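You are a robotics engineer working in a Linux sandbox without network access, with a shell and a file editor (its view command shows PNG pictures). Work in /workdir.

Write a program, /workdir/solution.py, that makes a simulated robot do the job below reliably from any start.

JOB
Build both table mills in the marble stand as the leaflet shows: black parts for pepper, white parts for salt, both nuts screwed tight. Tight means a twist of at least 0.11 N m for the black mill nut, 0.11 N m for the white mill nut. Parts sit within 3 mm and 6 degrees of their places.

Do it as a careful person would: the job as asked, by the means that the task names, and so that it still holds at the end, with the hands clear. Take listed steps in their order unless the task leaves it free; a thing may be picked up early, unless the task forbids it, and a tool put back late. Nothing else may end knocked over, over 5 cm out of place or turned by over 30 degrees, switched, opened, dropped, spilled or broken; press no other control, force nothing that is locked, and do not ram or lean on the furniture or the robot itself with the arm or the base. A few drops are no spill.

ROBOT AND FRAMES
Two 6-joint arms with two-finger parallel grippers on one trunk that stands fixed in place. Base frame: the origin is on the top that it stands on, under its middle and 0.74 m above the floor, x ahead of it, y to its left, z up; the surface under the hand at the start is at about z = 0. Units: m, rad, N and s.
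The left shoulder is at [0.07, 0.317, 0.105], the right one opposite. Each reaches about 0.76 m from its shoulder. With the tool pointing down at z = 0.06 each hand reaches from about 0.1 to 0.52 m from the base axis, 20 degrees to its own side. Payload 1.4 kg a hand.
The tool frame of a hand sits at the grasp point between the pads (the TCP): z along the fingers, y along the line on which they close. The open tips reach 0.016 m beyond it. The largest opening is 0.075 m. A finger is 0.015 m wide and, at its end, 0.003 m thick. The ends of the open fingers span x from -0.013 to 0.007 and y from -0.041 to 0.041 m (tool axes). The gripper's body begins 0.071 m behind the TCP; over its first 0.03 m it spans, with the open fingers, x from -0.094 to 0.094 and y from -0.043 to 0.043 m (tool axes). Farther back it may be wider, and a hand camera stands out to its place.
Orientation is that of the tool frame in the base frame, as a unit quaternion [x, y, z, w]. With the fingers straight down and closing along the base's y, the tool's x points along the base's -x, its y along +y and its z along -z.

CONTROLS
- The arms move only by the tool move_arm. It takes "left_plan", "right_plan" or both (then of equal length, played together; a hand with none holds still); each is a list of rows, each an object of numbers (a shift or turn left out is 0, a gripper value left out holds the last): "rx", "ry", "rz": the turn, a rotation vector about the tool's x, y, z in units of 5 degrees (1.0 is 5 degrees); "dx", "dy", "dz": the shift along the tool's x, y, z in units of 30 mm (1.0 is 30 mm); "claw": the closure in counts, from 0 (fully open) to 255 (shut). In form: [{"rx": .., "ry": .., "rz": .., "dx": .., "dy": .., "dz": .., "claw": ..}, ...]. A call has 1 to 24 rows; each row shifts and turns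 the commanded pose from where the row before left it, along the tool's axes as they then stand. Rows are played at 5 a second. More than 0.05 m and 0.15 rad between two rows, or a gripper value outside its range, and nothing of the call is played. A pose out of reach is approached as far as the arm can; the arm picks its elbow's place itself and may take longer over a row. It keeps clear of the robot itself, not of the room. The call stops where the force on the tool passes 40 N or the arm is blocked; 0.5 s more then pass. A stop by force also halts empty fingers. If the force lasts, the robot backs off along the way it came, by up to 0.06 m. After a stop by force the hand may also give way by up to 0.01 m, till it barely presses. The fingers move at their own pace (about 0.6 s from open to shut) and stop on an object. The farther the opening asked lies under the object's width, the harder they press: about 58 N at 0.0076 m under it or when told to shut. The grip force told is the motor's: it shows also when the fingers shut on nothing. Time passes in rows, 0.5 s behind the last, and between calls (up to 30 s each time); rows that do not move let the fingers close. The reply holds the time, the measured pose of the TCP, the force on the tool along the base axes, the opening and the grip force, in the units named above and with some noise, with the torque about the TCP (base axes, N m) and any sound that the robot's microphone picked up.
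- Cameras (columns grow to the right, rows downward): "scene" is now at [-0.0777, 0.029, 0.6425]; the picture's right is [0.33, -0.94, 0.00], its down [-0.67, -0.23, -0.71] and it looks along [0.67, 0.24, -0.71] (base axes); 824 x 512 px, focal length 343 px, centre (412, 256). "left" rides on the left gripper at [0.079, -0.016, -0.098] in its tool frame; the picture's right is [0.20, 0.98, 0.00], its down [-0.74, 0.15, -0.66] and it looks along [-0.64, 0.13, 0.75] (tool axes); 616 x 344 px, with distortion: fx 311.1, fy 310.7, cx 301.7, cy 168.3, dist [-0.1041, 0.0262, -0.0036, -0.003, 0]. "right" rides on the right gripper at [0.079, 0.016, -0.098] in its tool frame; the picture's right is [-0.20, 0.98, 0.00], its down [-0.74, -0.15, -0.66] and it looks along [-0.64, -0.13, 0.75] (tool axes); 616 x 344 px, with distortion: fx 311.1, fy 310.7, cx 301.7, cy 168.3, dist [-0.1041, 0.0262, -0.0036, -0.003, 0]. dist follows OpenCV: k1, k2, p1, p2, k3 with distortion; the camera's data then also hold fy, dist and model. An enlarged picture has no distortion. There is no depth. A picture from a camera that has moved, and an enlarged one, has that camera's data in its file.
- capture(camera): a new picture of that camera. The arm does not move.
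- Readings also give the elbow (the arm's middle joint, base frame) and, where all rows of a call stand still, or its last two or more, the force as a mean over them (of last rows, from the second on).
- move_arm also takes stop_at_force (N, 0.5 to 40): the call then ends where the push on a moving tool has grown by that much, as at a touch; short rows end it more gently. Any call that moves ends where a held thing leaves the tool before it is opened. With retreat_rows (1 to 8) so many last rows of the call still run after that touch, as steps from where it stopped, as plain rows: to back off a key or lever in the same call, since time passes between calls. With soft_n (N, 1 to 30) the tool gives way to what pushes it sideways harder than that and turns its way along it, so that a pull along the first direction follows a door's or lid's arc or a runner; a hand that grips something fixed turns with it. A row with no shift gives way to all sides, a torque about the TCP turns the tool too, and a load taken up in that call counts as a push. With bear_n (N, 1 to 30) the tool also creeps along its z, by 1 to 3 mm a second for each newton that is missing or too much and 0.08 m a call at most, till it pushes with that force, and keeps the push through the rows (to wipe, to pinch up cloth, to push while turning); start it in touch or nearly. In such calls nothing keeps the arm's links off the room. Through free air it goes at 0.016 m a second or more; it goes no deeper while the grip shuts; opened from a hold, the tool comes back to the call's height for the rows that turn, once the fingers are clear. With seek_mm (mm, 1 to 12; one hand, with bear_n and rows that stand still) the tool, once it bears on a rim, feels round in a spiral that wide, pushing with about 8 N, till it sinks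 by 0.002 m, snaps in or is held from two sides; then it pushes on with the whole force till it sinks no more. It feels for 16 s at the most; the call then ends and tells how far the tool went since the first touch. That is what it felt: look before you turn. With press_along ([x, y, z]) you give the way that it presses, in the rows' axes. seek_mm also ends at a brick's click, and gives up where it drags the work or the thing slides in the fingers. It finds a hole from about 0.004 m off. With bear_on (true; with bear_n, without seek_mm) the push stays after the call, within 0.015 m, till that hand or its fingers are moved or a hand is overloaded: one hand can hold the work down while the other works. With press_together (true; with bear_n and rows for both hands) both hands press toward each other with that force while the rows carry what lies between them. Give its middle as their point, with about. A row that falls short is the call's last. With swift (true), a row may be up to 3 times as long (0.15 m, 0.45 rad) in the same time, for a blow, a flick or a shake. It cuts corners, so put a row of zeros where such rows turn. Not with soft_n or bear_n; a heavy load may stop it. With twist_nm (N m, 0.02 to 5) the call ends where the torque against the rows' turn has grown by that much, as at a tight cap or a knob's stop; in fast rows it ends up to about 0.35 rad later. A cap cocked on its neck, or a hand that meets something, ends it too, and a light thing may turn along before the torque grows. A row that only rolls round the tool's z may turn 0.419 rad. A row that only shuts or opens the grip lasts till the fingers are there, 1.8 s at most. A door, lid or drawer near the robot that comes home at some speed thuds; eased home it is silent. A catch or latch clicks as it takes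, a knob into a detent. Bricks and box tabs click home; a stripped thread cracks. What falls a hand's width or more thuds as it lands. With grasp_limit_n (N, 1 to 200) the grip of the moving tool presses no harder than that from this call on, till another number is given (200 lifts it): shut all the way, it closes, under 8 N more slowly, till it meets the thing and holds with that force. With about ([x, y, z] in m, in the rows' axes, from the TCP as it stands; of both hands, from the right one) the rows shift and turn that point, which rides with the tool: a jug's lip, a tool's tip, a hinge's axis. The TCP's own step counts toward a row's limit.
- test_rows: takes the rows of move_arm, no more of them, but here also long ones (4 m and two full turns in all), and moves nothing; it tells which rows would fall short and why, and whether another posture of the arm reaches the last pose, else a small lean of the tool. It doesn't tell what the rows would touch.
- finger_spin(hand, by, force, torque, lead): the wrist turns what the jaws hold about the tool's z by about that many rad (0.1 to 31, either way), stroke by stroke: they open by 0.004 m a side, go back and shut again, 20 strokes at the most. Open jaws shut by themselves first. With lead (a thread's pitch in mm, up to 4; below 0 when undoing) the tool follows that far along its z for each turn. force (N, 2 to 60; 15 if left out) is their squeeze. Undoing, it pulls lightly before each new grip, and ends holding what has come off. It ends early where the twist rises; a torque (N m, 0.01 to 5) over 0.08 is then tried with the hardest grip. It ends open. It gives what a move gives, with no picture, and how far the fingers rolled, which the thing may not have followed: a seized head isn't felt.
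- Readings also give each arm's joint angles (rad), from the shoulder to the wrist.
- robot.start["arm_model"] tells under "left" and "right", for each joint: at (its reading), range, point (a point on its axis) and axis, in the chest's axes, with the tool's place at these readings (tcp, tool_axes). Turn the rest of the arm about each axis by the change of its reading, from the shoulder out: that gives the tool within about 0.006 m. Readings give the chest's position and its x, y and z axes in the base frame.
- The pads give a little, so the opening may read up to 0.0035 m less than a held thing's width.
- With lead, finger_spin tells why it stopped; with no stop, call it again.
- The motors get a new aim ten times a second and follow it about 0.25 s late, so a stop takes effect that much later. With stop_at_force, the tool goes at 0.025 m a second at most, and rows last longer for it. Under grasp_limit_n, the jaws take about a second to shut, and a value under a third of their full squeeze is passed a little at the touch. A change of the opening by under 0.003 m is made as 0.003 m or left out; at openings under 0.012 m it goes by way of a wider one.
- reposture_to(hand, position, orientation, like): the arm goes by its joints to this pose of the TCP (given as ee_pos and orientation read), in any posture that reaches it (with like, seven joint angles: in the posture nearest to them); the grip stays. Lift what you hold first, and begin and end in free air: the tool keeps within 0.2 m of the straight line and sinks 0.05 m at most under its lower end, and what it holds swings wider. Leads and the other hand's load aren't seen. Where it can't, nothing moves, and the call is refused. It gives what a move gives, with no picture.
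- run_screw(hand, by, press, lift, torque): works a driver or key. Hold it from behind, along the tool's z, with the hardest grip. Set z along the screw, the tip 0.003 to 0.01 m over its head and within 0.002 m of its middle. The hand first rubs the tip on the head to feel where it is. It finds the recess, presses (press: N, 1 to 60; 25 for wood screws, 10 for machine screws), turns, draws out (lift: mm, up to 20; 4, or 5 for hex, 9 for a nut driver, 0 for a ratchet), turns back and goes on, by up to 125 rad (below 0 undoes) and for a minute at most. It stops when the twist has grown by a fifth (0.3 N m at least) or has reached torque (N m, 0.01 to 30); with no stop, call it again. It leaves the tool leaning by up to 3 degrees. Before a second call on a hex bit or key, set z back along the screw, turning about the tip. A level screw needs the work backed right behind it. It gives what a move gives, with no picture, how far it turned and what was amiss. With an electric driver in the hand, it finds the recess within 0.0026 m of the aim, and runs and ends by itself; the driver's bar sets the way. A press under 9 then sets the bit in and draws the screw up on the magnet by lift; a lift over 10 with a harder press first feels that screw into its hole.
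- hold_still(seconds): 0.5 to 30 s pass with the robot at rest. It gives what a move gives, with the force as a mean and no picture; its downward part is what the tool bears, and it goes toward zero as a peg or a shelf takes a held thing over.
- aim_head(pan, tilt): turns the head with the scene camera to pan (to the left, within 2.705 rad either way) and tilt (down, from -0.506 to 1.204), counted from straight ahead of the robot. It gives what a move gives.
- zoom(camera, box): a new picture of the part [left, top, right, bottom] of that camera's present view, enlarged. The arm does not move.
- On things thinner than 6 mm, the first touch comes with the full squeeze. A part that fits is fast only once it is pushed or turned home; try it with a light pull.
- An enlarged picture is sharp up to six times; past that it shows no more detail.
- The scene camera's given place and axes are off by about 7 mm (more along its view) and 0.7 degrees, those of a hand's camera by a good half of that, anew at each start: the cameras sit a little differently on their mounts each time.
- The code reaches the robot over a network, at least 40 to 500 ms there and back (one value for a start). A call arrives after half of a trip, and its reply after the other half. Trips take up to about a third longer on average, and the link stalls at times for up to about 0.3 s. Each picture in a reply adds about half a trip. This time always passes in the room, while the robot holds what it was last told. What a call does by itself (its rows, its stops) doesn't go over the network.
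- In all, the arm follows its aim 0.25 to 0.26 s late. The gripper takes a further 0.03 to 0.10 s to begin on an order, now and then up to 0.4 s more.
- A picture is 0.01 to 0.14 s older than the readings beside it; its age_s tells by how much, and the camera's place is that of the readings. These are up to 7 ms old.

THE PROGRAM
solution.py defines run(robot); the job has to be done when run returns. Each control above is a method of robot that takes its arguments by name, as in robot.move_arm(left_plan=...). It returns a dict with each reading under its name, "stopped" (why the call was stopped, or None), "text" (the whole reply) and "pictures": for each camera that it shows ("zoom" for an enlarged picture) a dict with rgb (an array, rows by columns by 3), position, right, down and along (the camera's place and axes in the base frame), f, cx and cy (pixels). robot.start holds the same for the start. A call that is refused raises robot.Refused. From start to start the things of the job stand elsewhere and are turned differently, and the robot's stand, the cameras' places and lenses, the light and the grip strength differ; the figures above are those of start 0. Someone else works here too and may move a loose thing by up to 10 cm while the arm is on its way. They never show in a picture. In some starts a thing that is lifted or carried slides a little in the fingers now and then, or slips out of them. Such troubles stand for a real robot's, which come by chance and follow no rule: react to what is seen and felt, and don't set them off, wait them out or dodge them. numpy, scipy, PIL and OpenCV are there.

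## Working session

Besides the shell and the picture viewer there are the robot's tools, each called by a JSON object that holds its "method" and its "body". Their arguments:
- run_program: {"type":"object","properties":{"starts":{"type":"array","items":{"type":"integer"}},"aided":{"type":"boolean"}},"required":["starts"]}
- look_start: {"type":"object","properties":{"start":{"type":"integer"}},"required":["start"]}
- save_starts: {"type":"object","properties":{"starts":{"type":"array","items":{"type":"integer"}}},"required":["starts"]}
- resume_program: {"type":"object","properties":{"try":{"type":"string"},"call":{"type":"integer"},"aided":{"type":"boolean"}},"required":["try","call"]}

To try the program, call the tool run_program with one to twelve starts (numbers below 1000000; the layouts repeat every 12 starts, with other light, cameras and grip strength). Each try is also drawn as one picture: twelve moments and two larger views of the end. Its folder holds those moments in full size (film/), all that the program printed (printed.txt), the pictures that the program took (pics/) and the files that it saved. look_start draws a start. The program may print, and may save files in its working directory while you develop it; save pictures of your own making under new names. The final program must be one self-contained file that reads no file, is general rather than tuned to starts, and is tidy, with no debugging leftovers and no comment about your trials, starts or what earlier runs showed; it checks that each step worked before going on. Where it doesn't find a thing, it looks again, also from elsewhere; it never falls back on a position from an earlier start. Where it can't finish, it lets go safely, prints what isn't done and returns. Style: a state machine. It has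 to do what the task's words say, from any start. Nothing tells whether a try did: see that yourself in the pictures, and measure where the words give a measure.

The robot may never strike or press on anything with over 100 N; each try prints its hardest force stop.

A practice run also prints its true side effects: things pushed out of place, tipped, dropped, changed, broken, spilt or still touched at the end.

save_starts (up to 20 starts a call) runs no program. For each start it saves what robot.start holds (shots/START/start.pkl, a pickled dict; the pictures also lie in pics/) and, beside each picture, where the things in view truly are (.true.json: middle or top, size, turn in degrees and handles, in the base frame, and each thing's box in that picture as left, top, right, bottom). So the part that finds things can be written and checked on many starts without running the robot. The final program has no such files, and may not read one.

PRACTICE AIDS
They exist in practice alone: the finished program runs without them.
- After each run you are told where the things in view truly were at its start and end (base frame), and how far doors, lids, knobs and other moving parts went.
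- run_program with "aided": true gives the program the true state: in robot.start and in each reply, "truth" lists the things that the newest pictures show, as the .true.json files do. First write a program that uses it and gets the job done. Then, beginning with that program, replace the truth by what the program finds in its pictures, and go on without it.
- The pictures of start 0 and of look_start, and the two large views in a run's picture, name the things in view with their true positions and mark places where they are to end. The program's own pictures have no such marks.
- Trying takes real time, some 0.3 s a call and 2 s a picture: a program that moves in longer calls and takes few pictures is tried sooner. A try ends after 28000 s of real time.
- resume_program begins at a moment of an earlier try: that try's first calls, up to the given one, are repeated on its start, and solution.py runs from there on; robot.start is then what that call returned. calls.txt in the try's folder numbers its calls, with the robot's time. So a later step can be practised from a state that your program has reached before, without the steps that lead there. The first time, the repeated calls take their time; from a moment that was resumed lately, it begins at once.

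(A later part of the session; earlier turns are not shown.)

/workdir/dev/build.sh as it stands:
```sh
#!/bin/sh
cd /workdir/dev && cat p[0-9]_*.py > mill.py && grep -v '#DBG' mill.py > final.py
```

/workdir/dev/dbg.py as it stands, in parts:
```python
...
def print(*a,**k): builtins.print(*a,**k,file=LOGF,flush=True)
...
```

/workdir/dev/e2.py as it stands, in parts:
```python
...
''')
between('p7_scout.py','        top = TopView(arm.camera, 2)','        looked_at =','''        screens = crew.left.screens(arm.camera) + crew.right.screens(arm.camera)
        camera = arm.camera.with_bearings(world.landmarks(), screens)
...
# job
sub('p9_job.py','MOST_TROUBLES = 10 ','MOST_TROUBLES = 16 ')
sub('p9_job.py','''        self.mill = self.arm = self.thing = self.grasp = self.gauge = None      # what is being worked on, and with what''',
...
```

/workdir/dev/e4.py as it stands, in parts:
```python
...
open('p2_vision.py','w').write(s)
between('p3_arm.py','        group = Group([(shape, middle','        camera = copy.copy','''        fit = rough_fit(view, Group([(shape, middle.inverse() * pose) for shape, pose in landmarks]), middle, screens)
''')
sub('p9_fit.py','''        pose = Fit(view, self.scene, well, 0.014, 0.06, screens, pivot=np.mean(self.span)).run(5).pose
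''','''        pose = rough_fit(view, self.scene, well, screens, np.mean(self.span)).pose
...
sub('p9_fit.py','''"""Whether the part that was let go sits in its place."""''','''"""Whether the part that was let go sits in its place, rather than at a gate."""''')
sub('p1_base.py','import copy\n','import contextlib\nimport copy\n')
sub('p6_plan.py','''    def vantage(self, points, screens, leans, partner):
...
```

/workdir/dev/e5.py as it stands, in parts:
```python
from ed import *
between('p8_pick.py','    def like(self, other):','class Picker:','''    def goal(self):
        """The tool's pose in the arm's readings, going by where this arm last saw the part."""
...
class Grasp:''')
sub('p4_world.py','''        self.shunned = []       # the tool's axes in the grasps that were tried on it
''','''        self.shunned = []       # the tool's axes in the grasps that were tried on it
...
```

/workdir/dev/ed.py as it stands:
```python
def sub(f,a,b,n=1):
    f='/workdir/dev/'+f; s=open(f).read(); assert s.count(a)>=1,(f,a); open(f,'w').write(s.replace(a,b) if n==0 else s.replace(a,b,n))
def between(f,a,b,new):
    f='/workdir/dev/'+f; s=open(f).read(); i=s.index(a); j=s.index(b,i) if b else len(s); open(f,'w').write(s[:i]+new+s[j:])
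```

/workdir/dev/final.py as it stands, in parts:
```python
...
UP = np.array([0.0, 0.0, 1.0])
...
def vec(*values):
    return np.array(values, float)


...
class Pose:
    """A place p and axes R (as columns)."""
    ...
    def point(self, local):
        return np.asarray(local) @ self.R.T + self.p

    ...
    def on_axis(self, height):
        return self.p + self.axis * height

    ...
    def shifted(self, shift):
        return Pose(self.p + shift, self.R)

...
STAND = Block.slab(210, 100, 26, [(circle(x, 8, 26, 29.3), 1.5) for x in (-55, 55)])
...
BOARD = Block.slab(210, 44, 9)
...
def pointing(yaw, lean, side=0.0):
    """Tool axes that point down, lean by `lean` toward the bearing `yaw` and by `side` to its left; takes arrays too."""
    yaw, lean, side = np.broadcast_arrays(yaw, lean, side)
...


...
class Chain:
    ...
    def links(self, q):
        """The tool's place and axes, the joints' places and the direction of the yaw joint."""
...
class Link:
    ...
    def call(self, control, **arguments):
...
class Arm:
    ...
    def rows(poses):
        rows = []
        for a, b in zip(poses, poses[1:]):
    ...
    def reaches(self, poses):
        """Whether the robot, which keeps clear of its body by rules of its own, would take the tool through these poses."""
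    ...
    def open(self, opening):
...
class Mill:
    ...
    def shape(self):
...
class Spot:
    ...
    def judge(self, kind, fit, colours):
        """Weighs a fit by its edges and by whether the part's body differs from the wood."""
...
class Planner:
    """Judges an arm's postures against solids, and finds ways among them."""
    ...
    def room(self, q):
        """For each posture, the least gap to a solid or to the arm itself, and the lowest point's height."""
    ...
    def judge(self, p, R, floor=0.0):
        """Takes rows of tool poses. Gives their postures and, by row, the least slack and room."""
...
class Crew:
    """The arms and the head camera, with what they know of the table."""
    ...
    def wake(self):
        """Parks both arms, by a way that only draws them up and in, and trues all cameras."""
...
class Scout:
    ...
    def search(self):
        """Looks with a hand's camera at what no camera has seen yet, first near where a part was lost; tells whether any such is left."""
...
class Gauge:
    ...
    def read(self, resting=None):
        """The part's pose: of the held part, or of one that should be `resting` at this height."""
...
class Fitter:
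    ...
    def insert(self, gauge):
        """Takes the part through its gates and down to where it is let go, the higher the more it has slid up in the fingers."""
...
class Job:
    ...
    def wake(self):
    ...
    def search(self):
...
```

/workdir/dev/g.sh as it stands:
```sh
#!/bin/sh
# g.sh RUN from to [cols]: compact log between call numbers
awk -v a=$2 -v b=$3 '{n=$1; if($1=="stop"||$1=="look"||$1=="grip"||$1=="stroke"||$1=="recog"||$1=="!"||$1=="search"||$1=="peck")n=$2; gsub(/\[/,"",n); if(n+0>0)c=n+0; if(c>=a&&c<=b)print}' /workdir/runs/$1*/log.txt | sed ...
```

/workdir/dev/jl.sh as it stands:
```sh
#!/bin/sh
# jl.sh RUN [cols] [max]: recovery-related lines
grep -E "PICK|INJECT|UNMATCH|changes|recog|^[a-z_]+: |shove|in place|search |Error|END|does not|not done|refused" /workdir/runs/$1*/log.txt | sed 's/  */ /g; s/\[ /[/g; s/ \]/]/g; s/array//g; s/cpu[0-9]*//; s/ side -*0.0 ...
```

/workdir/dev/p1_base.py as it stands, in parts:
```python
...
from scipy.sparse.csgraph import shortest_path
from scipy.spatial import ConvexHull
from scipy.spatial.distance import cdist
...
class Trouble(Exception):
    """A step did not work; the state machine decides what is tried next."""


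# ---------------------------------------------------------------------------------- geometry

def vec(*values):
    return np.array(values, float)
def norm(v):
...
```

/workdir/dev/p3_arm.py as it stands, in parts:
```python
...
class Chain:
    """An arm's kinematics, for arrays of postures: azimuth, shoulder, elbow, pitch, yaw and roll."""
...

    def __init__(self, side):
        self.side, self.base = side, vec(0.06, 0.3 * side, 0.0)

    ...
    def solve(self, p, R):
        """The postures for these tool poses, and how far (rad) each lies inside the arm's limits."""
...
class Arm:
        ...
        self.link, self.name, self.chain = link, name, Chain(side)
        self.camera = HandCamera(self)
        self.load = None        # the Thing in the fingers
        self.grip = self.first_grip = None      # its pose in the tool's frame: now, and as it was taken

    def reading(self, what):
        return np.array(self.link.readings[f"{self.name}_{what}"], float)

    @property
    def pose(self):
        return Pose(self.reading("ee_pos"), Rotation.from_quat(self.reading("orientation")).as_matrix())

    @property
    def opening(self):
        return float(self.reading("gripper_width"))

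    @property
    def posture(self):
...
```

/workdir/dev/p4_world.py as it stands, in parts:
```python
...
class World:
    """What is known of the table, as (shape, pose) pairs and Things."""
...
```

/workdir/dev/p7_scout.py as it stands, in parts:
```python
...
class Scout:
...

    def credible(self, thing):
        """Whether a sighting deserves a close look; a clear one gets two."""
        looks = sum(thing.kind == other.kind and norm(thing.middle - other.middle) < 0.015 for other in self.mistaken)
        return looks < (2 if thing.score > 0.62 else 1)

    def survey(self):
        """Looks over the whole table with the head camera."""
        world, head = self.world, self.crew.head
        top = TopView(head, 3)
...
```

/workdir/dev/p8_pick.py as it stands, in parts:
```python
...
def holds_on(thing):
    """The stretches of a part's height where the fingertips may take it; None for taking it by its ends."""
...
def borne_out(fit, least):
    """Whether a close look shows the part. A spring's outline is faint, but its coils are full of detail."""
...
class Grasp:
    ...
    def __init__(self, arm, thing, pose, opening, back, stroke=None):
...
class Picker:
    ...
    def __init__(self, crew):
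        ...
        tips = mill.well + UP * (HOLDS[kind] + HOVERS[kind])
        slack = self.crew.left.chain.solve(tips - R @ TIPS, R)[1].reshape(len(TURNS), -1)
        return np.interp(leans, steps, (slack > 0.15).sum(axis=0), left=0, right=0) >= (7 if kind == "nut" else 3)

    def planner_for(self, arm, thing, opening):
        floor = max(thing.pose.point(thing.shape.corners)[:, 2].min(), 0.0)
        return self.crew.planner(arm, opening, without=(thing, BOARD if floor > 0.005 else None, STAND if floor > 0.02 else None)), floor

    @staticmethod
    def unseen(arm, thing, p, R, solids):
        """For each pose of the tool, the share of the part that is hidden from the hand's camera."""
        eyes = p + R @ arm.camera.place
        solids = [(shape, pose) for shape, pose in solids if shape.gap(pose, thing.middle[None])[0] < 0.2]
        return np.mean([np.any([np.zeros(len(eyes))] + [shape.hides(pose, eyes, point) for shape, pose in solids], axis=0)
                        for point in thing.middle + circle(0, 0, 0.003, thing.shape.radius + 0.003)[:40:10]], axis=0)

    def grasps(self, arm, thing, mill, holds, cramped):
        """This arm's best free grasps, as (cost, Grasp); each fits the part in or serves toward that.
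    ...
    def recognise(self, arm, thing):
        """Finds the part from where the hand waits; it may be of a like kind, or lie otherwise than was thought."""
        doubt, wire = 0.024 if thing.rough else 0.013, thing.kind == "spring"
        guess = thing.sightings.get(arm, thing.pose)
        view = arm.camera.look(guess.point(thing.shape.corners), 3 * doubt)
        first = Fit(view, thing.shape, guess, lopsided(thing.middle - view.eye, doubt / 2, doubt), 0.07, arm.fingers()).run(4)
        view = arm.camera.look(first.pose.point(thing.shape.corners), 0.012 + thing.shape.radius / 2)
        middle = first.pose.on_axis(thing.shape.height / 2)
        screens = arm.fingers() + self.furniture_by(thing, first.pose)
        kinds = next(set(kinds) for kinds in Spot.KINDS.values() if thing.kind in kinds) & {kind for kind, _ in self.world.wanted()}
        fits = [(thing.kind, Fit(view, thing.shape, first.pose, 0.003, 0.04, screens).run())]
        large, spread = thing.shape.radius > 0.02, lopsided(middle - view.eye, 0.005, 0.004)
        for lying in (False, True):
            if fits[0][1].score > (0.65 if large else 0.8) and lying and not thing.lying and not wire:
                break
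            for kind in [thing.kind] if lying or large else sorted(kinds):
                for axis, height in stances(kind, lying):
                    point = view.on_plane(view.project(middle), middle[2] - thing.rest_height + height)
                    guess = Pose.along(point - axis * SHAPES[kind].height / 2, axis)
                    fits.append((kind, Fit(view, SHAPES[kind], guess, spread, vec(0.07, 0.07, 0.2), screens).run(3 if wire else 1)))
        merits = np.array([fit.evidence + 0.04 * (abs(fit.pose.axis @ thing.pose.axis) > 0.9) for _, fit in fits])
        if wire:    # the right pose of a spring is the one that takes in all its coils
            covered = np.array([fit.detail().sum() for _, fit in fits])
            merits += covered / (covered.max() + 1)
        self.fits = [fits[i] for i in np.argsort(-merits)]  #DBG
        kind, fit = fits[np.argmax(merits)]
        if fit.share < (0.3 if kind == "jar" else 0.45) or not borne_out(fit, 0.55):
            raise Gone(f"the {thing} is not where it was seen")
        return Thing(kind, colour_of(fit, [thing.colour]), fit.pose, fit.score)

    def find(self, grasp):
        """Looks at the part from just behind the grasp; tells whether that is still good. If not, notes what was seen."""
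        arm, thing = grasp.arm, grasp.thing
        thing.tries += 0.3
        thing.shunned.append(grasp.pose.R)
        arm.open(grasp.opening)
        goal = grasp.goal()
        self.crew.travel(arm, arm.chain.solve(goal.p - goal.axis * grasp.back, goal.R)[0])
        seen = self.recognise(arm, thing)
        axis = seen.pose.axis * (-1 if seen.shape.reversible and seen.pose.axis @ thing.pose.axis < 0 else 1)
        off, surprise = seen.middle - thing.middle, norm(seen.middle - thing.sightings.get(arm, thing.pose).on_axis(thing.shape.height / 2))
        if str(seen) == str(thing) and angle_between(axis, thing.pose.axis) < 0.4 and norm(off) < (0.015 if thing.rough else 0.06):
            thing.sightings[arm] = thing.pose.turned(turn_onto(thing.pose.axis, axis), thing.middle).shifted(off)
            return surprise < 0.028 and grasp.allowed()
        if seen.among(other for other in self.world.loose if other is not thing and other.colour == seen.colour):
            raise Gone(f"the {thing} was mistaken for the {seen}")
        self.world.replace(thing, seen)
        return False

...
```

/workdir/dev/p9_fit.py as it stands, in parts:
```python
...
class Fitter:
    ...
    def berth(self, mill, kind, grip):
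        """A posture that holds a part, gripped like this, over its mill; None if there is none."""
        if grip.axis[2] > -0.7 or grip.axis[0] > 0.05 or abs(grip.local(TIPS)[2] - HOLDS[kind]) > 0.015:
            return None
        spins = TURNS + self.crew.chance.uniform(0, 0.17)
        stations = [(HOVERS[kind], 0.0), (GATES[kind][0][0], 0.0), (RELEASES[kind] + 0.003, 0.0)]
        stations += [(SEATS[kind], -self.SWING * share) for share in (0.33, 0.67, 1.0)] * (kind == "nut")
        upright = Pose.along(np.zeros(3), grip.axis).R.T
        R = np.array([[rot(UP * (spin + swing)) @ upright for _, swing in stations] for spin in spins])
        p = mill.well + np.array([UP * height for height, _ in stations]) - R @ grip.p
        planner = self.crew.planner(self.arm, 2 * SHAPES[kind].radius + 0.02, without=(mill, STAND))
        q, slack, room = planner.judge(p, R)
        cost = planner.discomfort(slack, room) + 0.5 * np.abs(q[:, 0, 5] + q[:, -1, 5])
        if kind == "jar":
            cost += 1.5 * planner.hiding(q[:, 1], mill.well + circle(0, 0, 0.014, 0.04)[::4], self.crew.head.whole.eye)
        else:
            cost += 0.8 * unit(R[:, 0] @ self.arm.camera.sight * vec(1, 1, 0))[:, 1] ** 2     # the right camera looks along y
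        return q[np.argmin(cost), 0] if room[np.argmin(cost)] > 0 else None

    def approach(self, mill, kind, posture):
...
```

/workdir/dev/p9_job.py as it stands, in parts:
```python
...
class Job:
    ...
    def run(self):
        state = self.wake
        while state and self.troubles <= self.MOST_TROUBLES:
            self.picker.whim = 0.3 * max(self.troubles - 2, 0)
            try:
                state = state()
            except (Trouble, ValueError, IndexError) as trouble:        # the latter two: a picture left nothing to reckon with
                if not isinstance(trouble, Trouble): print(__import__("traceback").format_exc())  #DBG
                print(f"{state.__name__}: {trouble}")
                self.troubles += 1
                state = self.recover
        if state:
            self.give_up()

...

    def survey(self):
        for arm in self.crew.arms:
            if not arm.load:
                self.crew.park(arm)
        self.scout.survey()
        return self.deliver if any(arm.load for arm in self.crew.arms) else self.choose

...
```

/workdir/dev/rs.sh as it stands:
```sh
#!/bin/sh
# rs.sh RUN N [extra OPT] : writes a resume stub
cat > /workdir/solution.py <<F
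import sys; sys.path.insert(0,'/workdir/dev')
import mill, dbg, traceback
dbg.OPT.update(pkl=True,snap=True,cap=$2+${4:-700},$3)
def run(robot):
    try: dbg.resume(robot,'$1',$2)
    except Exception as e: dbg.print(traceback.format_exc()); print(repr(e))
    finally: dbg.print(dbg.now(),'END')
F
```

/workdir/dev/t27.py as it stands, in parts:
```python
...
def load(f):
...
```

```bash
cd /workdir/dev; sh g.sh 036_start49 441 560 170 | head -50; sed -n '530,545p' ../runs/036_start49/calls.txt | cut -c1-200; echo; sh jl.sh 036_start49 170 200 | tail -n +80 | head -90
```

```text
 search 441 True 1074 -> 895 ['steel spring', 'white jar'] 17.6
 stand [315.1 386.5] -88.0 lack [] clutter 11 crs0.82 crs0.83 cow0.89 cob0.82 nub0.80 nuw0.92 rib0.91 riw0.89 sps0.74 sps0.68 jaw0.86L
 refused 447 ll
[447 t447 cpu222] PICK left white jar [126.6 302.5 20.] lying lean -0.04 side 0.36 open 0.018 hold 0.137
 recog 450 jar-0.0:0.73/0.47 jar+1.0:0.19/0.09 pale 1.3 det 0.85 off [2.9 -18.2 -5.1]
pick: the white jar is not where it was seen
[450 t453 cpu223] RECOVER
 ! 451 ['left hand out of reach, approached as far as the arm can: row 6 (row 6: joint 4 at its end (1 is at the shoulder); short by 0.008 m and 0.0 rad)']
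[451 t456 cpu223] SURVEY
 changes 494 []
 UNMATCHED [('rock salt jar', array([133., 290., 26.]), 92)]
 stand [315.1 386.5] -88.0 lack [('jar', 'white')] clutter 11 crs0.81 crs0.83 cow0.90 cob0.82 nub0.82 nuw0.92 rib0.92 riw0.90 sps0.75 sps0.69
[496 t461 cpu250] SEARCH
 bearings 498 right [-0.4 5. -4.1]
 search 510 True 1074 -> 933 ['steel spring', 'steel spring'] 21.6
 bearings 512 right [0.7 6. -3.6]
 search 525 True 933 -> 823 ['steel spring', 'white jar'] 23.2
 stand [315.1 386.5] -88.0 lack [] clutter 10 crs0.81 crs0.83 cow0.90 cob0.82 nub0.82 nuw0.92 rib0.92 riw0.90 sps0.75 sps0.69 jaw0.71L
[528 t559 cpu298] PICK left white jar [132.5 284.6 35.6] lying lean -0.4 side 0.29 open 0.018 hold 0.134
 recog 531 jar-0.1:0.70/0.73 jar+1.0:0.24/0.09 pale 1.84 det 1.19 off [12. -5.6 0.9]
 look 534 0.65 d1.2 [123.1 -1.7 87.6]
 look 536 0.80 d1.2 [125.7 2.2 65.]
 look 538 0.81 d1.2 [125.7 1.8 54.3]
 stop 540 row 4 : the held thing left the to [0.1 -0.5 -0.9]
pick: the left arm stopped in row 4 (left hand): the held thing left the tool
[540 t578 cpu300] RECOVER
 ! 542 ['left hand out of reach, approached as far as the arm can: row 6 (row 6: joint 4 at its end (1 is at the shoulder); short by 0.003 m and 0.0 rad)']
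[542 t580 cpu300] SURVEY
 changes 584 [('white jar', 0.48, array([92.6, 232. , 74.]), array([0., 0., 1.]))]
 UNMATCHED [('rock salt jar', array([123., 295., 25.]), 92)]
 stand [315.1 386.5] -88.0 lack [] clutter 11 crs0.82 crs0.83 cob0.81 cow0.89 nub0.81 nuw0.92 rib0.92 riw0.90 sps0.75 sps0.69 jaw0.48
530 567.6 s zoom
531 568.2 s zoom
532 568.7 s test_rows
533 570.2 s move_arm
534 570.3 s zoom
535 572.3 s move_arm
536 572.4 s zoom
537 574.1 s move_arm
538 574.3 s zoom
539 576.2 s move_arm
540 577.6 s move_arm
541 578.6 s move_arm
542 580.5 s move_arm
543 585.8 s move_arm
544 585.9 s zoom
545 586.2 s zoom

 UNMATCHED [('rock salt jar', ([123., 294., 25.]), 92)]
 S 1054
choose: neither hand can get at the white jar
 changes 1101 []
 UNMATCHED [('rock salt jar', ([123., 294., 25.]), 92)]
 S 1118
choose: neither hand can get at the white jar
 changes 1167 []
 UNMATCHED [('rock salt jar', ([123., 294., 25.]), 92)]
 S 1183
 refused 1195 lllllllllllllllllll
[1195 t1242 ] PICK left white jar [121.3 307.1 16.9] lying lean -0.38 side 0.48 open 0.018 hold 0.122
 recog 1199 jar-0.1:0.42/0.41 jar+1.0:0.64/0.21 pale 0.53 det 0.94 off [3.7 -22.4 7.1]
pick: the white jar is not where it was seen
 changes 1243 []
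 UNMATCHED [('rock salt jar', ([123., 294., 25.]), 92)]
 S 1257
 refused 1262 l
[1262 t1333 ] PICK left white jar [127.4 288.7 43.6] lying lean -0.3 side 0.4 open 0.03 hold 0.14
 shove white jar [-9.6 -54.2 0.]
 recog 1266 jar+0.2:0.40/0.42 jar+1.0:0.33/0.14 pale 2.83 det 0.97 off [3.6 1.9 -11.6]
pick: the white jar is not where it was seen
 changes 1310 []
 UNMATCHED [('rock salt jar', ([123., 294., 25.]), 92)]
 S 1326
 refused 1334 llll
[1334 t1415 ] PICK left white jar [124.8 294.9 30.] lying lean -0.18 side 0.5 open 0.018 hold 0.132
 recog 1337 jar-0.1:0.74/0.76 jar+1.0:0.41/0.19 pale 1.98 det 0.96 off [-3.3 -11.4 2.1]
choose: neither hand can get at the white jar
 changes 1391 []
 UNMATCHED [('rock salt jar', ([123., 294., 25.]), 92)]
 S 1407 1421
choose: neither hand can get at the white jar
 changes 1463 []
 UNMATCHED [('rock salt jar', ([123., 294., 25.]), 92)]
 S 1476 1490 1505
 refused 1509 llllllllllll
[1509 t1629 ] PICK left white jar [128.8 283.9 33.2] lying lean -0.26 side 0.5 open 0.018 hold 0.135
 recog 1512 jar-0.2:0.68/0.72 jar+1.0:0.33/0.16 pale 2.05 det 1.24 off [-5. -1. 1.2]
choose: neither hand can get at the white jar
 changes 1558 []
 UNMATCHED [('rock salt jar', ([123., 294., 25.]), 92)]
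 S 1575 1584 1599 1614
 UNMATCHED [('rock salt jar', ([123., 294., 25.]), 92), ('steel mill crown', ([333., 143., 25.]), 0)]
choose: neither hand can get at the white jar
not done: the pepper mill lacks its spring, ring, cone, crown, nut
not done: the salt mill lacks its jar, spring, ring, cone, crown, nut
[1646 t1769 ] 484 MB END
```

```bash
cd /workdir/dev; cat > /tmp/e.py <<'E'
from ed import *
between('p7_scout.py','    def credible(self, thing):','    def survey(self):','''    def credible(self, thing):
        """Whether a sighting deserves a close look: a clear one gets two, a faint one none near where one was in vain."""
        offs = [norm(thing.middle - other.middle) for other in self.mistaken if other.kind == thing.kind]
        if thing.score > 0.62:
            return sum(off < 0.015 for off in offs) < 2
        return all(off > 0.005 + 2 * thing.shape.radius for off in offs)

''')
sub('p8_pick.py','''        if fit.share < (0.3 if kind == "jar" else 0.45) or not borne_out(fit, 0.55):''','''        if fit.share < (0.45 if kind != "jar" else 0.3 if fit.score < 0.68 else 0.2) or not borne_out(fit, 0.55):''')
sub('p9_fit.py','''        return q[np.argmin(cost), 0] if room[np.argmin(cost)] > 0 else None
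''','''        order = [i for i in np.argsort(cost)[:8] if room[i] > 0]
        allowed = (i for i in order if self.arm.reaches(list(map(Pose, p[i], R[i]))))
        return q[next(allowed, order[0]), 0] if order else None
''')
sub('p9_job.py','''            except (Trouble, ValueError, IndexError) as trouble:        # the latter two: a picture left nothing to reckon with
''','''            except (Trouble, *UNRECKONABLE) as trouble:
''')
sub('p1_base.py','''    """A step did not work; the state machine decides what is tried next."""

''','''    """A step did not work; the state machine decides what is tried next."""


UNRECKONABLE = (ValueError, IndexError, QhullError, cv2.error)      # a picture left nothing to reckon with

''')
sub('p1_base.py','from scipy.spatial import ConvexHull','from scipy.spatial import ConvexHull, QhullError')
E
PYTHONPATH=. python /tmp/e.py; sh build.sh; python -c "
import mill,numpy as np
print(issubclass(np.linalg.LinAlgError,ValueError))"; sh rs.sh 036_start57 874 "" 500; cat ../solution.py; grep -n "^87[2-6] " ../runs/036_start57/calls.txt
```

```text
True
import sys; sys.path.insert(0,'/workdir/dev')
import mill, dbg, traceback
dbg.OPT.update(pkl=True,snap=True,cap=874+500,)
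def run(robot):
    try: dbg.resume(robot,'036_start57',874)
    except Exception as e: dbg.print(traceback.format_exc()); print(repr(e))
    finally: dbg.print(dbg.now(),'END')
872:872 834.1 s zoom
873:873 835.1 s zoom
874:874 835.9 s zoom
875:875 842.2 s move_arm
876:876 843.5 s move_arm
```

{"method": "resume_program", "body": {"try": "036_start57", "call": 874, "aided": true}}

```text
start 57: the program ran to its end; ended at 1426 s after 500 calls; force stops 0; side effects: none; picture: runs/037_start57/film.png
truly, at the start (base frame, m): marble mill stand middle [0.33, 0.273, 0.013], turned -87.0 degrees; peppercorn jar middle [0.365, 0.026, 0.074], turned -91.0 degrees; steel mill crown middle [0.494, -0.123, 0.025], turned -122.0 degrees; rock salt jar middle [0.219, 0.049, 0.074], turned -175.0 degrees; mill spring middle [0.391, 0.133, 0.008], turned 48.0 degrees; white grinding cone middle [0.223, 0.119, 0.01], turned 154.0 degrees; steel mill crown middle [0.11, -0.091, 0.025], turned 122.0 degrees; black mill nut middle [0.287, 0.121, 0.009], turned 44.0 degrees; white mill nut middle [0.116, 0.209, 0.009], turned -85.0 degrees; funnel bridge middle [0.35, -0.265, 0.018], turned 0.0 degrees; red crossbar middle [0.35, -0.35, 0.021], turned 0.0 degrees; bar rest middle [0.35, -0.305, 0.007], turned 0.0 degrees; black thumb nut middle [0.415, -0.48, 0.009], turned -180.0 degrees; leaflet middle [0.577, 0.147, 0.133], turned -89.0 degrees; mill parts board middle [0.195, 0.285, 0.01], turned -90.0 degrees; red press base middle [0.3, -0.515, 0.097], turned -90.0 degrees
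truly, at the end (base frame, m): marble mill stand middle [0.33, 0.273, 0.013], turned -87.0 degrees; peppercorn jar middle [0.338, 0.33, 0.086], turned 60.0 degrees; steel mill crown middle [0.337, 0.329, 0.127], turned -119.0 degrees; rock salt jar middle [0.342, 0.217, 0.086], turned -129.0 degrees; mill spring middle [0.341, 0.217, 0.116], turned -17.0 degrees; steel mill crown middle [0.342, 0.218, 0.127], turned -164.0 degrees; black mill nut middle [0.338, 0.33, 0.16], turned 101.0 degrees; white mill nut middle [0.116, 0.209, 0.009], turned -85.0 degrees
RuntimeError('cap')
```

```bash
cd /workdir/dev; sh jl.sh 037_start57 200 80; tail -5 ../runs/037_start57/log.txt | cut -c1-200
```

```text
 refused 883 ll
[883 t855 ] PICK left steel crown [138.3 330.2 27.] lying lean -0.08 side -0.34 open 0.03 hold 0.017
 shove steel crown [0. 55. 0.]
 recog 886 crown+0.0:0.62/0.65 crown+0.0:0.59/0.56 crown+0.0:0.58/0.55 crown+0.0:0.60/0.56 pale 0.77 det 0.35 off [-1.1 -3.2 0.7]
 refused 906 ll
[906 t876 ] PICK left steel crown [137.1 326.9 27.] lying lean -0.25 side -0.48 open 0.03 hold 0.025
 shove steel crown [0. 55. 0.]
 recog 910 crown-0.0:0.77/0.67 crown-0.0:0.75/0.59 crown-0.0:0.75/0.59 crown-0.1:0.51/0.49 pale 0.63 det 0.46 off [-4.1 -3.1 -1.8]
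[927 t890 ] PICK left steel crown [133. 323.8 27.] lying lean -0.13 side -0.37 open 0.03 hold 0.02
 shove steel crown [0. 120. 0.]
 recog 930 crown-0.0:0.72/0.62 crown-0.0:0.71/0.61 crown+0.0:0.63/0.55 crown+0.0:0.45/0.36 pale 0.99 det 0.39 off [2.6 0.8 0.4]
[955 t930 ] PICK left steel crown [133. 407.8 27.] lying lean -0.24 open 0.03 hold 0.005
 shove steel crown [-42.5 73.6 0.]
 recog 958 crown+0.1:0.52/0.51 crown-0.0:0.49/0.43 crown-0.0:0.50/0.42 crown-0.0:0.38/0.37 pale 0.92 det 0.26 off [16.2 8.7 0.2]
pick: the steel crown is not where it was seen
 changes 979 []
 UNMATCHED [('steel mill crown', ([128., 404., 27.]), 89)]
 S 993
[998 t974 ] PICK left steel crown [131.2 404.7 27.] lying lean 0.06 side 0.29 open 0.066 hold 0.024
 recog 1001 crown+0.0:0.79/0.85 crown+0.0:0.79/0.85 crown+0.0:0.67/0.73 crown-0.1:0.59/0.62 pale 0.72 det 0.44 off [-3.8 1.8 -0.9]
[1041 t1008 ] PICK right steel crown [271.5 11.9 27.] lying lean 0.65 open 0.074 hold 0.018
 recog 1044 crown-0.0:0.85/0.92 crown-0.0:0.85/0.92 crown+0.1:0.61/0.66 crown-1.0:0.41/0.43 pale 0.65 det 0.21 off [-6.9 11.3 8.2]
[1078 t1057 ] PICK left steel crown [247.5 -22. 25.] lean 0.35 open 0.074 hold 0.025
 recog 1081 crown+1.0:0.82/0.89 crown+1.0:0.82/0.89 crown-1.0:0.57/0.60 pale 1.01 det 0.3 off [-8.9 -12.5 6.2]
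the crown of the salt mill is in place
[1142 t1115 ] PICK left black nut [287.9 121.3 8.5] lean 0.34 open 0.046 hold 0.005
 recog 1145 nut+1.0:0.82/0.83 nut+1.0:0.81/0.83 nut-1.0:0.57/0.57 pale 0.36 det 0.49 off [-2.8 -10.5 5.2]
the nut of the pepper mill is in place
[1279 t1365 ] PICK left white nut [115.9 209.5 8.5] lean -0.28 open 0.038 hold 0.005
 recog 1282 nut+1.0:0.96/0.97 nut+1.0:0.96/0.97 nut-1.0:0.69/0.67 pale 2.37 det 0.91 off [-6.4 -9. 2.5]
 refused 1287 l
[1287 t1380 ] PICK right white nut [115.9 209.5 8.5] lean 0.76 side -0.05 open 0.038 hold 0.005
 recog 1291 nut+1.0:0.80/0.81 nut+1.0:0.79/0.81 nut-1.0:0.53/0.53 nut+0.1:0.42/0.40 pale 1.55 det 0.65 off [-8.8 12.5 14.4]
 refused 1308 rllrrrlrrrlrr
[1308 t1394 ] PICK left white nut [115.9 209.5 8.5] lean -0.24 side 0.18 open 0.038 hold 0.006
 recog 1311 nut+1.0:0.94/0.96 nut+1.0:0.94/0.95 nut-1.0:0.64/0.64 pale 2.37 det 0.8 off [-9.7 -10. 2.9]
 refused 1356 llllllllllrllllrrlrlrlrlrllrlrrrlrllllll
[1356 t1410 ] PICK left white nut [115.9 209.5 8.5] lean -0.03 side 0.37 open 0.03 hold 0.006
 shove white nut [-42.5 -73.6 0.]
 recog 1359 nut+1.0:0.91/0.93 nut+1.0:0.91/0.92 nut-1.0:0.64/0.63 pale 2.45 det 0.71 off [-8.1 -10.6 4.]
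 if NC[0]>OPT.get('cap',1e9): raise RuntimeError('cap')
RuntimeError: cap
[1375 t1422 ] END
    if NC[0]>OPT.get('cap',1e9): raise RuntimeError('cap')
                                 ^^^^^^^^^^^^^^^^^^^^^^^^^
RuntimeError: cap

[1375 t1422 cpu98] END
```

```bash
cd /workdir/dev; ls ../runs | tr '\n' ' '; for r in 034_start45; do sh jl.sh $r 170 80 | tail -12; done; sh g.sh 037_start57 1270 1375 180 | head -50; grep -c . ../runs/037_start57/calls.txt; sed -n '1275,1312p' ../runs/037_start57/calls.txt | awk '{printf "%s:%s ",$1,$4}'
```

```text
002_start0 003_start3 004_start3 005_start0 006_start0 007_start0 008_start0 009_start0 010_start0 011_start0 012_start0 013_start12 013_start13 013_start14 013_start15 013_start16 013_start17 013_start18 013_start19 013_start20 013_start21 013_start22 013_start23 014_start0 015_start0 016_start0 017_start1 017_start3 018_start0 018_start1 018_start3 018_start5 019_start1 019_start3 020_start2 020_start4 020_start6 020_start8 021_start11 021_start2 021_start7 021_start9 022_start9 023_start2 024_start2 025_start10 025_start2 025_start9 026_start9 027_start0 027_start1 027_start2 027_start6 028_start2 029_start0 030_start12 030_start15 030_start16 030_start17 030_start19 030_start20 031_start27 031_start28 031_start29 031_start31 032_start36 032_start38 033_start28 034_start37 034_start39 034_start40 034_start41 034_start42 034_start43 034_start44 034_start45 034_start46 034_start47 035_start47 036_start39 036_start47 036_start48 036_start49 036_start50 036_start54 036_start56 036_start57 036_start58 037_start57 [859 t1330 ] PICK left white nut [116.1 209.5 8.5] lean -0.26 side 0.05 open 0.038 hold 0.005
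 recog 862 nut+1.0:0.98/0.98 nut+1.0:0.98/0.98 nut-1.0:0.58/0.57 pale 2.27 det 1.08 off [-7.3 -9.6 2.7]
 refused 867 l
[867 t1348 ] PICK right white nut [116.1 209.5 8.5] lean 0.72 side 0.01 open 0.038 hold 0.005
 recog 871 nut+1.0:0.88/0.90 nut+1.0:0.88/0.89 nut-1.0:0.62/0.63 pale 1.73 det 0.83 off [-5.7 8. 16.8]
 refused 877 rl
[877 t1365 ] PICK right white nut [116.1 209.5 8.5] lean 0.59 side -0.18 open 0.038 hold 0.006
 recog 881 nut+1.0:0.76/0.77 nut+1.0:0.76/0.76 nut-1.0:0.59/0.59 nut-0.1:0.46/0.44 pale 1.88 det 0.64 off [-5.5 12.9 17.1]
[919 t1426 ] PICK left white nut [266. 28.3 8.5] lean 0.35 open 0.046 hold 0.005
 recog 922 nut+1.0:0.90/0.92 nut+1.0:0.83/0.84 nut-1.0:0.62/0.63 pale 1.85 det 1.03 off [-9.7 -11.1 6.9]
the nut of the salt mill is in place
[1067 t1753 ] END
 1271 G [0.4 -0.3 140.4] 0.2 true [0. 0. 139.5 0. 0.] l[0.6 -0.2 140.2]0.80/0.80
 stop 1274 row 10 : the torque grew by the am [-1.5 0.4 1.2]
 stroke 1274 140.36 14 2 0.26 [-1.5 0.4 1.2] [0.07, 0.04, -0.04] [('b', 44.0, 59.0)]
the nut of the pepper mill is tight
[1279 t1365 cpu86] PICK left white nut [115.9 209.5 8.5] lean -0.28 side 0.0 open 0.038 hold 0.005
 recog 1282 nut+1.0:0.96/0.97 nut+1.0:0.96/0.97 nut-1.0:0.69/0.67 pale 2.37 det 0.91 off [-6.4 -9. 2.5]
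 refused 1287 l
[1287 t1380 cpu88] PICK right white nut [115.9 209.5 8.5] lean 0.76 side -0.05 open 0.038 hold 0.005
 recog 1291 nut+1.0:0.80/0.81 nut+1.0:0.79/0.81 nut-1.0:0.53/0.53 nut+0.1:0.42/0.40 pale 1.55 det 0.65 off [-8.8 12.5 14.4]
 refused 1308 rllrrrlrrrlrr
[1308 t1394 cpu91] PICK left white nut [115.9 209.5 8.5] lean -0.24 side 0.18 open 0.038 hold 0.006
 recog 1311 nut+1.0:0.94/0.96 nut+1.0:0.94/0.95 nut-1.0:0.64/0.64 pale 2.37 det 0.8 off [-9.7 -10. 2.9]
 refused 1356 llllllllllrllllrrlrlrlrlrllrlrrrlrllllll
[1356 t1410 cpu93] PICK left white nut [115.9 209.5 8.5] lean -0.03 side 0.37 open 0.03 hold 0.006
 shove white nut [-42.5 -73.6 0.]
 recog 1359 nut+1.0:0.91/0.93 nut+1.0:0.91/0.92 nut-1.0:0.64/0.63 pale 2.45 det 0.71 off [-8.1 -10.6 4.]
[1360 t1417 cpu94] SURVEY
 stand [330.6 273.3] -87.0 lack [] clutter 10 nuw0.93
Traceback (most recent call last):
 File "solution.py", line 5, in run
 try: dbg.resume(robot,'036_start57',874)
 ~~~~~~~~~~^^^^^^^^^^^^^^^^^^^^^^^^^
 File "/workdir/dev/dbg.py", line 135, in resume
 job.wake=getattr(job,state); Job.run(job)
 ~~~~~~~^^^^^
 File "/workdir/dev/mill.py", line 2562, in run
 state = state()
 File "/workdir/dev/dbg.py", line 44, in new
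 def new(self,*a,**k): return f(old,self,*a,**k)
 ~^^^^^^^^^^^^^^^^^
 File "/workdir/dev/dbg.py", line 129, in _
 return old(self)
 File "/workdir/dev/dbg.py", line 44, in new
 def new(self,*a,**k): return f(old,self,*a,**k)
 ~^^^^^^^^^^^^^^^^^
 File "/workdir/dev/dbg.py", line 51, in _
 r=old(self)
 File "/workdir/dev/mill.py", line 2600, in choose
 self.grasp, self.scout.lost_at = self.picker.choose(things, self.mill), things[0].middle
 ~~~~~~~~~~~~~~~~~~^^^^^^^^^^^^^^^^^^^
 File "/workdir/dev/mill.py", line 1971, in choose
 if grasp.allowed(margin):
 ~~~~~~~~~~~~~^^^^^^^^
 File "/workdir/dev/mill.py", line 1832, in allowed
 self.arm.open(self.opening)
 ~~~~~~~~~~~~~^^^^^^^^^^^^^^
 File "/workdir/dev/mill.py", line 925, in open
 self.play([self.claw_row(opening)])
 ~~~~~~~~~^^^^^^^^^^^^^^^^^^^^^^^^^^
 File "/workdir/dev/mill.py", line 878, in play
1374
1275:move_arm 1276:move_arm 1277:move_arm 1278:zoom 1279:test_rows 1280:move_arm 1281:zoom 1282:zoom 1283:test_rows 1284:move_arm 1285:zoom 1286:move_arm 1287:test_rows 1288:move_arm 1289:move_arm 1290:zoom 1291:zoom 1292:test_rows 1293:move_arm 1294:move_arm 1295:zoom 1296:test_rows 1297:test_rows 1298:test_rows 1299:test_rows 1300:test_rows 1301:test_rows 1302:test_rows 1303:test_rows 1304:test_rows 1305:test_rows 1306:test_rows 1307:test_rows 1308:test_rows 1309:move_arm 1310:zoom 1311:zoom 1312:test_rows 
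```

```bash
cd /workdir/dev; grep -h "meet" ../runs/0*/log.txt ../runs/0*/printed.txt | cut -c1-330 | sort | uniq | awk 'NR%7==1' | head -14; grep -il "test_rows" ../runs/*/printed.txt | head; grep -h "short" ../runs/0*/printed.txt | cut -c1-300 | head -5; ls ../runs/037_start57/snap ../runs/034_start45/snap | tr '\n' ' '
```

```text
   ! 1435 ['right hand out of reach, approached as far as the arm can: row 22 (row 22: the arm would meet the other arm; short by 0.008 m and 0.017 rad)']
   ! 1466 ['left hand out of reach, approached as far as the arm can: row 1 (row 1: the arm would meet the other arm; short by 0.004 m and 0.0 rad)']
   ! 368 ["left hand out of reach, approached as far as the arm can: row 1 (row 1: the arm would meet the robot's body; short by 0.007 m and 0.0 rad)"]
   ! 405 ["left hand out of reach, approached as far as the arm can: row 1 (row 1: the arm would meet the robot's body; short by 0.004 m and 0.0 rad)"]
   ! 465 ["left hand out of reach, approached as far as the arm can: row 5 (row 5: the arm would meet the robot's body; short by 0.005 m and 0.0 rad)"]
   ! 502 ["left hand out of reach, approached as far as the arm can: row 1 (row 1: the arm would meet the robot's body; short by 0.003 m and 0.0 rad)"]
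   ! 539 ["left hand out of reach, approached as far as the arm can: row 1 (row 1: the arm would meet the robot's body; short by 0.004 m and 0.0 rad)"]
   ! 599 ["left hand out of reach, approached as far as the arm can: row 1 (row 1: the arm would meet the robot's body; short by 0.008 m and 0.0 rad)"]
   ! 636 ["left hand out of reach, approached as far as the arm can: row 1 (row 1: the arm would meet the robot's body; short by 0.004 m and 0.0 rad)"]
   ! 891 ["right hand out of reach, approached as far as the arm can: row 1 (row 1: the arm would meet the robot's body; short by 0.003 m and 0.017 rad)"]
[-0.00145383] {'stopped': None, 'text': "left hand would fall short: row 4, 5 (row 4: the arm would meet the robot's body; short by 0.014 m and 0.175 rad; no clear posture reaches the last pose from here)"} ['stopped', 'text', 'left hand would fall short', 'truth', 'pictures']
left hand out of reach, approached as far as the arm can: row 1 (row 1: joint 4 at its end (1 is at the shoulder); short by 0.011 m and 0.0 rad)
left hand would fall short: row 1 (row 1: joint 4 at its end (1 is at the shoulder); short by 0.577 m and 0.0 rad; no clear posture reaches the last pose from here)
   ! left hand out of reach, approached as far as the arm can: row 3 (row 3: the arm would meet the robot's body; short by 0.005 m and 0.105 rad)
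   ! left hand out of reach, approached as far as the arm can: row 1 (row 1: the arm would meet the robot's body; short by 0.003 m and 0.087 rad)
   ! 813 ["right hand out of reach, approached as far as the arm can: row 18 (row 18: the arm would meet the robot's body; short by 0.006 m and 0.017 rad)"]
../runs/034_start45/snap: 1063.pkl 137.pkl 186.pkl 234.pkl 292.pkl 303.pkl 349.pkl 402.pkl 44.pkl 463.pkl 549.pkl 611.pkl 617.pkl 633.pkl 693.pkl 856.pkl 863.pkl 872.pkl 90.pkl 916.pkl first.npy  ../runs/037_start57/snap: first.npy 
```

```bash
cd /workdir/dev; cat > t43.py <<'E'
"""multi-pick episodes without a drop: RUN prefixes"""
import sys,glob,re
for pre in sys.argv[1:]:
  for R in sorted(glob.glob(f'/workdir/runs/{pre}*')):
    try: L=open(R+'/log.txt').read().split('\n')
    except: continue
    ep=[]
    for l in L:
        if 'PICK' in l: 
            m=re.search(r'\[(\d+) .*PICK (\w+) (\w+ \w+) (\[.*?\]) (\w*) *lean (\S+) side (\S+)',l); ep.append(f"{m[1]}:{m[2][0]} {m[3]}{[round(float(v)) for v in m[4][1:-1].split()][:2]}{m[5][:1]}")
        elif 'INJECT' in l: ep.append('INJ')
        elif re.match(r'^[a-z_]+: ',l): ep.append('<'+l.split(': ',1)[1][-28:]+'>')
        elif 'shove' in l: ep.append('shove')
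        elif 'in place' in l or 'END' in l:
            if len(ep)>1 and 'INJ' not in ep and not (len(ep)==2 and ':r' in ep[0] and ':l' in ep[1]): print(R[14:],'L%d'%(int(R.split('start')[1])%12),' '.join(ep)[:330])
            ep=[]
E
python t43.py 030 034 035 036
```

```text
034_start37 L1 169:l steel spring[140, 486] <l spring was lost from sight> 205:l steel spring[376, 202] <l spring was lost from sight> 241:l steel spring[376, 202]
034_start37 L1 427:l white ring[414, 469] <ite ring was lost from sight> 455:l white ring[463, 541]
034_start40 L4 272:l steel spring[414, 416] <l spring was lost from sight> 305:l steel spring[487, 449]
034_start42 L6 99:l black jar[456, -120] < not get round the black jar> 151:l black jar[456, -120]
034_start42 L6 883:l black nut[139, 238] 918:l black nut[165, -20]
034_start44 L8 342:l black ring[216, 347] <the held thing left the tool> 381:l black ring[215, 344]
034_start45 L9 307:l white ring[126, 392] 352:l white ring[229, 26]
034_start45 L9 614:l steel crown[496, -124] 635:l steel crown[416, -183]
034_start45 L9 859:l white nut[116, 210] 867:r white nut[116, 210] 877:r white nut[116, 210] 919:l white nut[266, 28]
036_start39 L3 860:l black cone[408, 441] <ack cone was lost from sight> 900:l white cone[224, 411]
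036_start47 L11 1377:r black nut[127, 202] 1415:l black nut[260, 46] <in line with the pepper mill>
036_start48 L0 60:r black jar[525, -119] 113:l black jar[196, 17] <the held thing left the tool> 174:r black jar[234, -39]l 222:l black jar[198, 18]
036_start48 L0 717:l steel crown[422, 58]l 754:l steel crown[286, 53]
036_start50 L2 637:l white ring[352, 585] <ite ring was lost from sight> 664:l white ring[258, 604]
036_start50 L2 956:l black nut[124, 357] 964:l black nut[124, 357] 1005:l black nut[326, 108]
036_start54 L6 787:l white nut[264, -9] 827:l white nut[167, -20]
036_start56 L8 886:l steel crown[246, -292] <the held thing left the tool> 929:r steel crown[218, -163]l <the held thing left the tool> 970:r steel crown[218, -143]l 1008:l steel crown[206, -38]
036_start56 L8 1262:l white nut[328, -58] <the held thing left the tool> 1296:l white nut[287, -60]
036_start57 L9 641:l white cone[224, 120] <ite cone was lost from sight> 667:l white cone[165, 158]
036_start57 L9 <d can get at the steel crown> <d can get at the steel crown> <d can get at the steel crown> <d can get at the steel crown> <d can get at the steel crown> <d can get at the steel crown> 1081:l steel crown[138, 332]l <d can get at the steel crown> <d can get at the steel crown> <d can get at the steel crown> <d can get at the ste
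```

```bash
cd /workdir/dev; cat > t44.py <<'E'
import pickle,numpy as np,mill,time,sys
from mill import *
np.set_printoptions(precision=3,suppress=True,linewidth=170)
for f,kind in (('034_start45/snap/856','nut'),('034_start45/snap/863','nut'),('034_start45/snap/872','nut')):
    j=pickle.load(open(f'/workdir/runs/{f}.pkl','rb')); w=j.world
    t=[t for t in w.loose if t.kind==kind][-1]; print(f,t,t.middle,{a.name:p.p-t.pose.p for a,p in t.sightings.items()})
    for arm in j.crew.arms:
      for holds in holds_on(t):
        for cr in (False,True):
            G=j.picker.grasps(arm,t,w.mills[1],holds,cr)
            out=[]
            for c,g in G[:4]:
                goal=g.goal(); P=np.array([goal.p-goal.axis*g.back*s for s in(1,.5,0)]+[goal.p+UP*.03])
                q,sl=arm.chain.solve(P,np.broadcast_to(goal.R,(4,3,3))); pl=Planner(arm,World.KEEP_OUT,g.opening,None)
                out.append((round(float(c),2),round(float(np.arcsin(-g.pose.R[2,0])),2),round(float(np.arcsin(g.pose.R[2,1])),2),'sl',round(float(sl.min()),2),'ko',round(float(pl.room(q)[0].min()*1000))))
            print('  ',arm.name,cr,len(G),out)
E
python t44.py; cat > /tmp/e.py <<'E'
from ed import *
between('p8_pick.py','    def planner_for(self, arm, thing, opening):','    @staticmethod\n    def unseen','''    def planner_for(self, arm, thing, opening):
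        """A planner for work at this part, and the height of what the part rests on.

        The robot's own limits go by the arm's readings, so they are shifted by as much as these are off there.
        """
        floor = max(thing.pose.point(thing.shape.corners)[:, 2].min(), 0.0)
        planner = self.crew.planner(arm, opening, without=(thing, BOARD if floor > 0.005 else None, STAND if floor > 0.02 else None))
        off = thing.middle - thing.middle_for(arm)
        planner.chain = Chain(arm.chain.side, off)
        planner.solids += [(shape, pose.shifted(off)) for shape, pose in World.KEEP_OUT if arm in thing.sightings]
        return planner, floor

''')
sub('p3_arm.py','''    def __init__(self, side):
        self.side, self.base = side, vec(0.06, 0.3 * side, 0.0)''','''    def __init__(self, side, shift=0.0):
        self.side, self.base = side, vec(0.06, 0.3 * side, 0.0) + shift''')
sub('p4_world.py','''    @property
    def upright(self):''','''    def middle_for(self, arm):
        """Its middle in this arm's readings, as far as that is known."""
        return self.sightings.get(arm, self.pose).on_axis(self.shape.height / 2)

    @property
    def upright(self):''')
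sub('p8_pick.py','''norm(seen.middle - thing.sightings.get(arm, thing.pose).on_axis(thing.shape.height / 2))''','''norm(seen.middle - thing.middle_for(arm))''')
E
PYTHONPATH=. python /tmp/e.py; sh build.sh; python t44.py
```

```text
034_start45/snap/856 white nut [0.116 0.209 0.008] {}
   left False 0 []
   left True 30 [(3.41, -0.26, 0.05, 'sl', 0.23, 'ko', 11), (3.51, -0.29, -0.01, 'sl', 0.24, 'ko', 7), (3.75, -0.21, 0.13, 'sl', 0.22, 'ko', 8), (3.84, -0.3, 0.09, 'sl', 0.21, 'ko', 15)]
   right False 1 [(4.63, 0.65, -0.0, 'sl', 0.62, 'ko', -2)]
   right True 30 [(3.72, 0.76, -0.0, 'sl', 0.28, 'ko', 11), (3.76, 0.74, 0.0, 'sl', 0.57, 'ko', 6), (3.78, 0.8, 0.03, 'sl', 0.79, 'ko', 6), (3.93, 0.65, -0.14, 'sl', 0.37, 'ko', 9)]
034_start45/snap/863 white nut [0.116 0.209 0.008] {'left': array([-0.007, -0.01 ,  0.003])}
   left False 0 []
   left True 30 [(4.89, -0.26, 0.01, 'sl', 0.24, 'ko', 2), (4.96, 0.38, -0.5, 'sl', 0.03, 'ko', -4), (5.0, -0.29, 0.04, 'sl', 0.23, 'ko', 6), (5.05, 0.29, -0.46, 'sl', 0.08, 'ko', -6)]
   right False 0 []
   right True 0 []
034_start45/snap/872 white nut [0.116 0.209 0.008] {'left': array([-0.007, -0.01 ,  0.003]), 'right': array([-0.006,  0.009,  0.017])}
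   left False 0 []
   left True 0 []
   right False 1 [(6.24, 0.65, -0.0, 'sl', 0.69, 'ko', -5)]
   right True 30 [(4.82, 0.61, -0.17, 'sl', 0.37, 'ko', 7), (5.06, 0.57, -0.21, 'sl', 0.61, 'ko', 4), (5.1, 0.56, -0.3, 'sl', 0.32, 'ko', 6), (5.21, 0.6, -0.38, 'sl', 0.5, 'ko', 9)]
034_start45/snap/856 white nut [0.116 0.209 0.008] {}
   left False 0 []
   left True 30 [(3.41, -0.26, 0.05, 'sl', 0.23, 'ko', 11), (3.51, -0.29, -0.01, 'sl', 0.24, 'ko', 7), (3.75, -0.21, 0.13, 'sl', 0.22, 'ko', 8), (3.84, -0.3, 0.09, 'sl', 0.21, 'ko', 15)]
   right False 1 [(4.63, 0.65, -0.0, 'sl', 0.62, 'ko', -2)]
   right True 30 [(3.72, 0.76, -0.0, 'sl', 0.28, 'ko', 11), (3.76, 0.74, 0.0, 'sl', 0.57, 'ko', 6), (3.78, 0.8, 0.03, 'sl', 0.79, 'ko', 6), (3.93, 0.65, -0.14, 'sl', 0.37, 'ko', 9)]
034_start45/snap/863 white nut [0.116 0.209 0.008] {'left': array([-0.007, -0.01 ,  0.003])}
   left False 1 [(8.03, 0.1, 0.0, 'sl', 0.19, 'ko', -6)]
   left True 30 [(5.07, -0.31, 0.01, 'sl', 0.23, 'ko', 6), (5.14, -0.33, 0.04, 'sl', 0.22, 'ko', 10), (5.28, -0.38, 0.05, 'sl', 0.2, 'ko', 13), (5.45, -0.35, -0.0, 'sl', 0.21, 'ko', 7)]
   right False 0 []
   right True 0 []
034_start45/snap/872 white nut [0.116 0.209 0.008] {'left': array([-0.007, -0.01 ,  0.003]), 'right': array([-0.006,  0.009,  0.017])}
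   left False 0 []
   left True 0 []
   right False 0 []
   right True 30 [(5.91, 0.59, -0.21, 'sl', 0.46, 'ko', 7), (6.04, 0.71, -0.11, 'sl', 0.44, 'ko', 7), (6.07, 0.79, -0.01, 'sl', 0.49, 'ko', 5), (6.11, 0.54, -0.28, 'sl', 0.31, 'ko', 5)]
```

```bash
cd /workdir/dev; cat > e6.py <<'E'
"""test_rows near the left base: records which poses the robot refuses"""
import pickle,numpy as np,mill,re,time
from mill import *
def run(robot):
    crew=Crew(robot); crew.wake(); rng=np.random.default_rng(); out=[]
    for arm,n in ((crew.left,900),(crew.right,300)):
        for opening in (0.0,0.038,0.07):
            arm.open(opening)
            pl=Planner(arm,World.KEEP_OUT,opening,None); own=Planner(arm,[],opening,None)
            N=60000; a=rng.uniform(-2.2,2.2,N); r=rng.uniform(.05,.2,N)
            tips=np.c_[.06+r*np.cos(a),.3+r*np.sin(a),rng.uniform(.004,.04,N)]
            R=pointing(rng.uniform(-np.pi,np.pi,N),rng.uniform(-.6,.8,N),rng.uniform(-.6,.6,N)*(rng.random(N)<.7))
            p=tips-R@TIPS; W=np.stack([p-R[...,2]*.06,p-R[...,2]*.03,p],axis=1)
            q,sl,room=pl.judge(W,R[:,None]); ok=np.nonzero((sl>.1)&(room>-.01)&(room<.022))[0][:n//3]
            for i in ok:
                poses=[Pose(w,R[i]) for w in W[i]]
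                lead=[Pose(*arm.chain.links(x)[:2]) for x in np.linspace(arm.posture,q[i,0],6,endpoint=False)]
                try: text=arm.link.call('test_rows',**{arm.name+'_plan':arm.rows(lead+poses)})['text']
                except Trouble as t: text='REF '+str(t)
                out.append((arm.name,opening,q[i],room[i],text))
            pickle.dump(out,open('rows.pkl','wb'))
E
cat > ../solution.py <<'E'
import sys; sys.path.insert(0,'/workdir/dev')
import e6
run=e6.run
E
```

```text
(no output)
```

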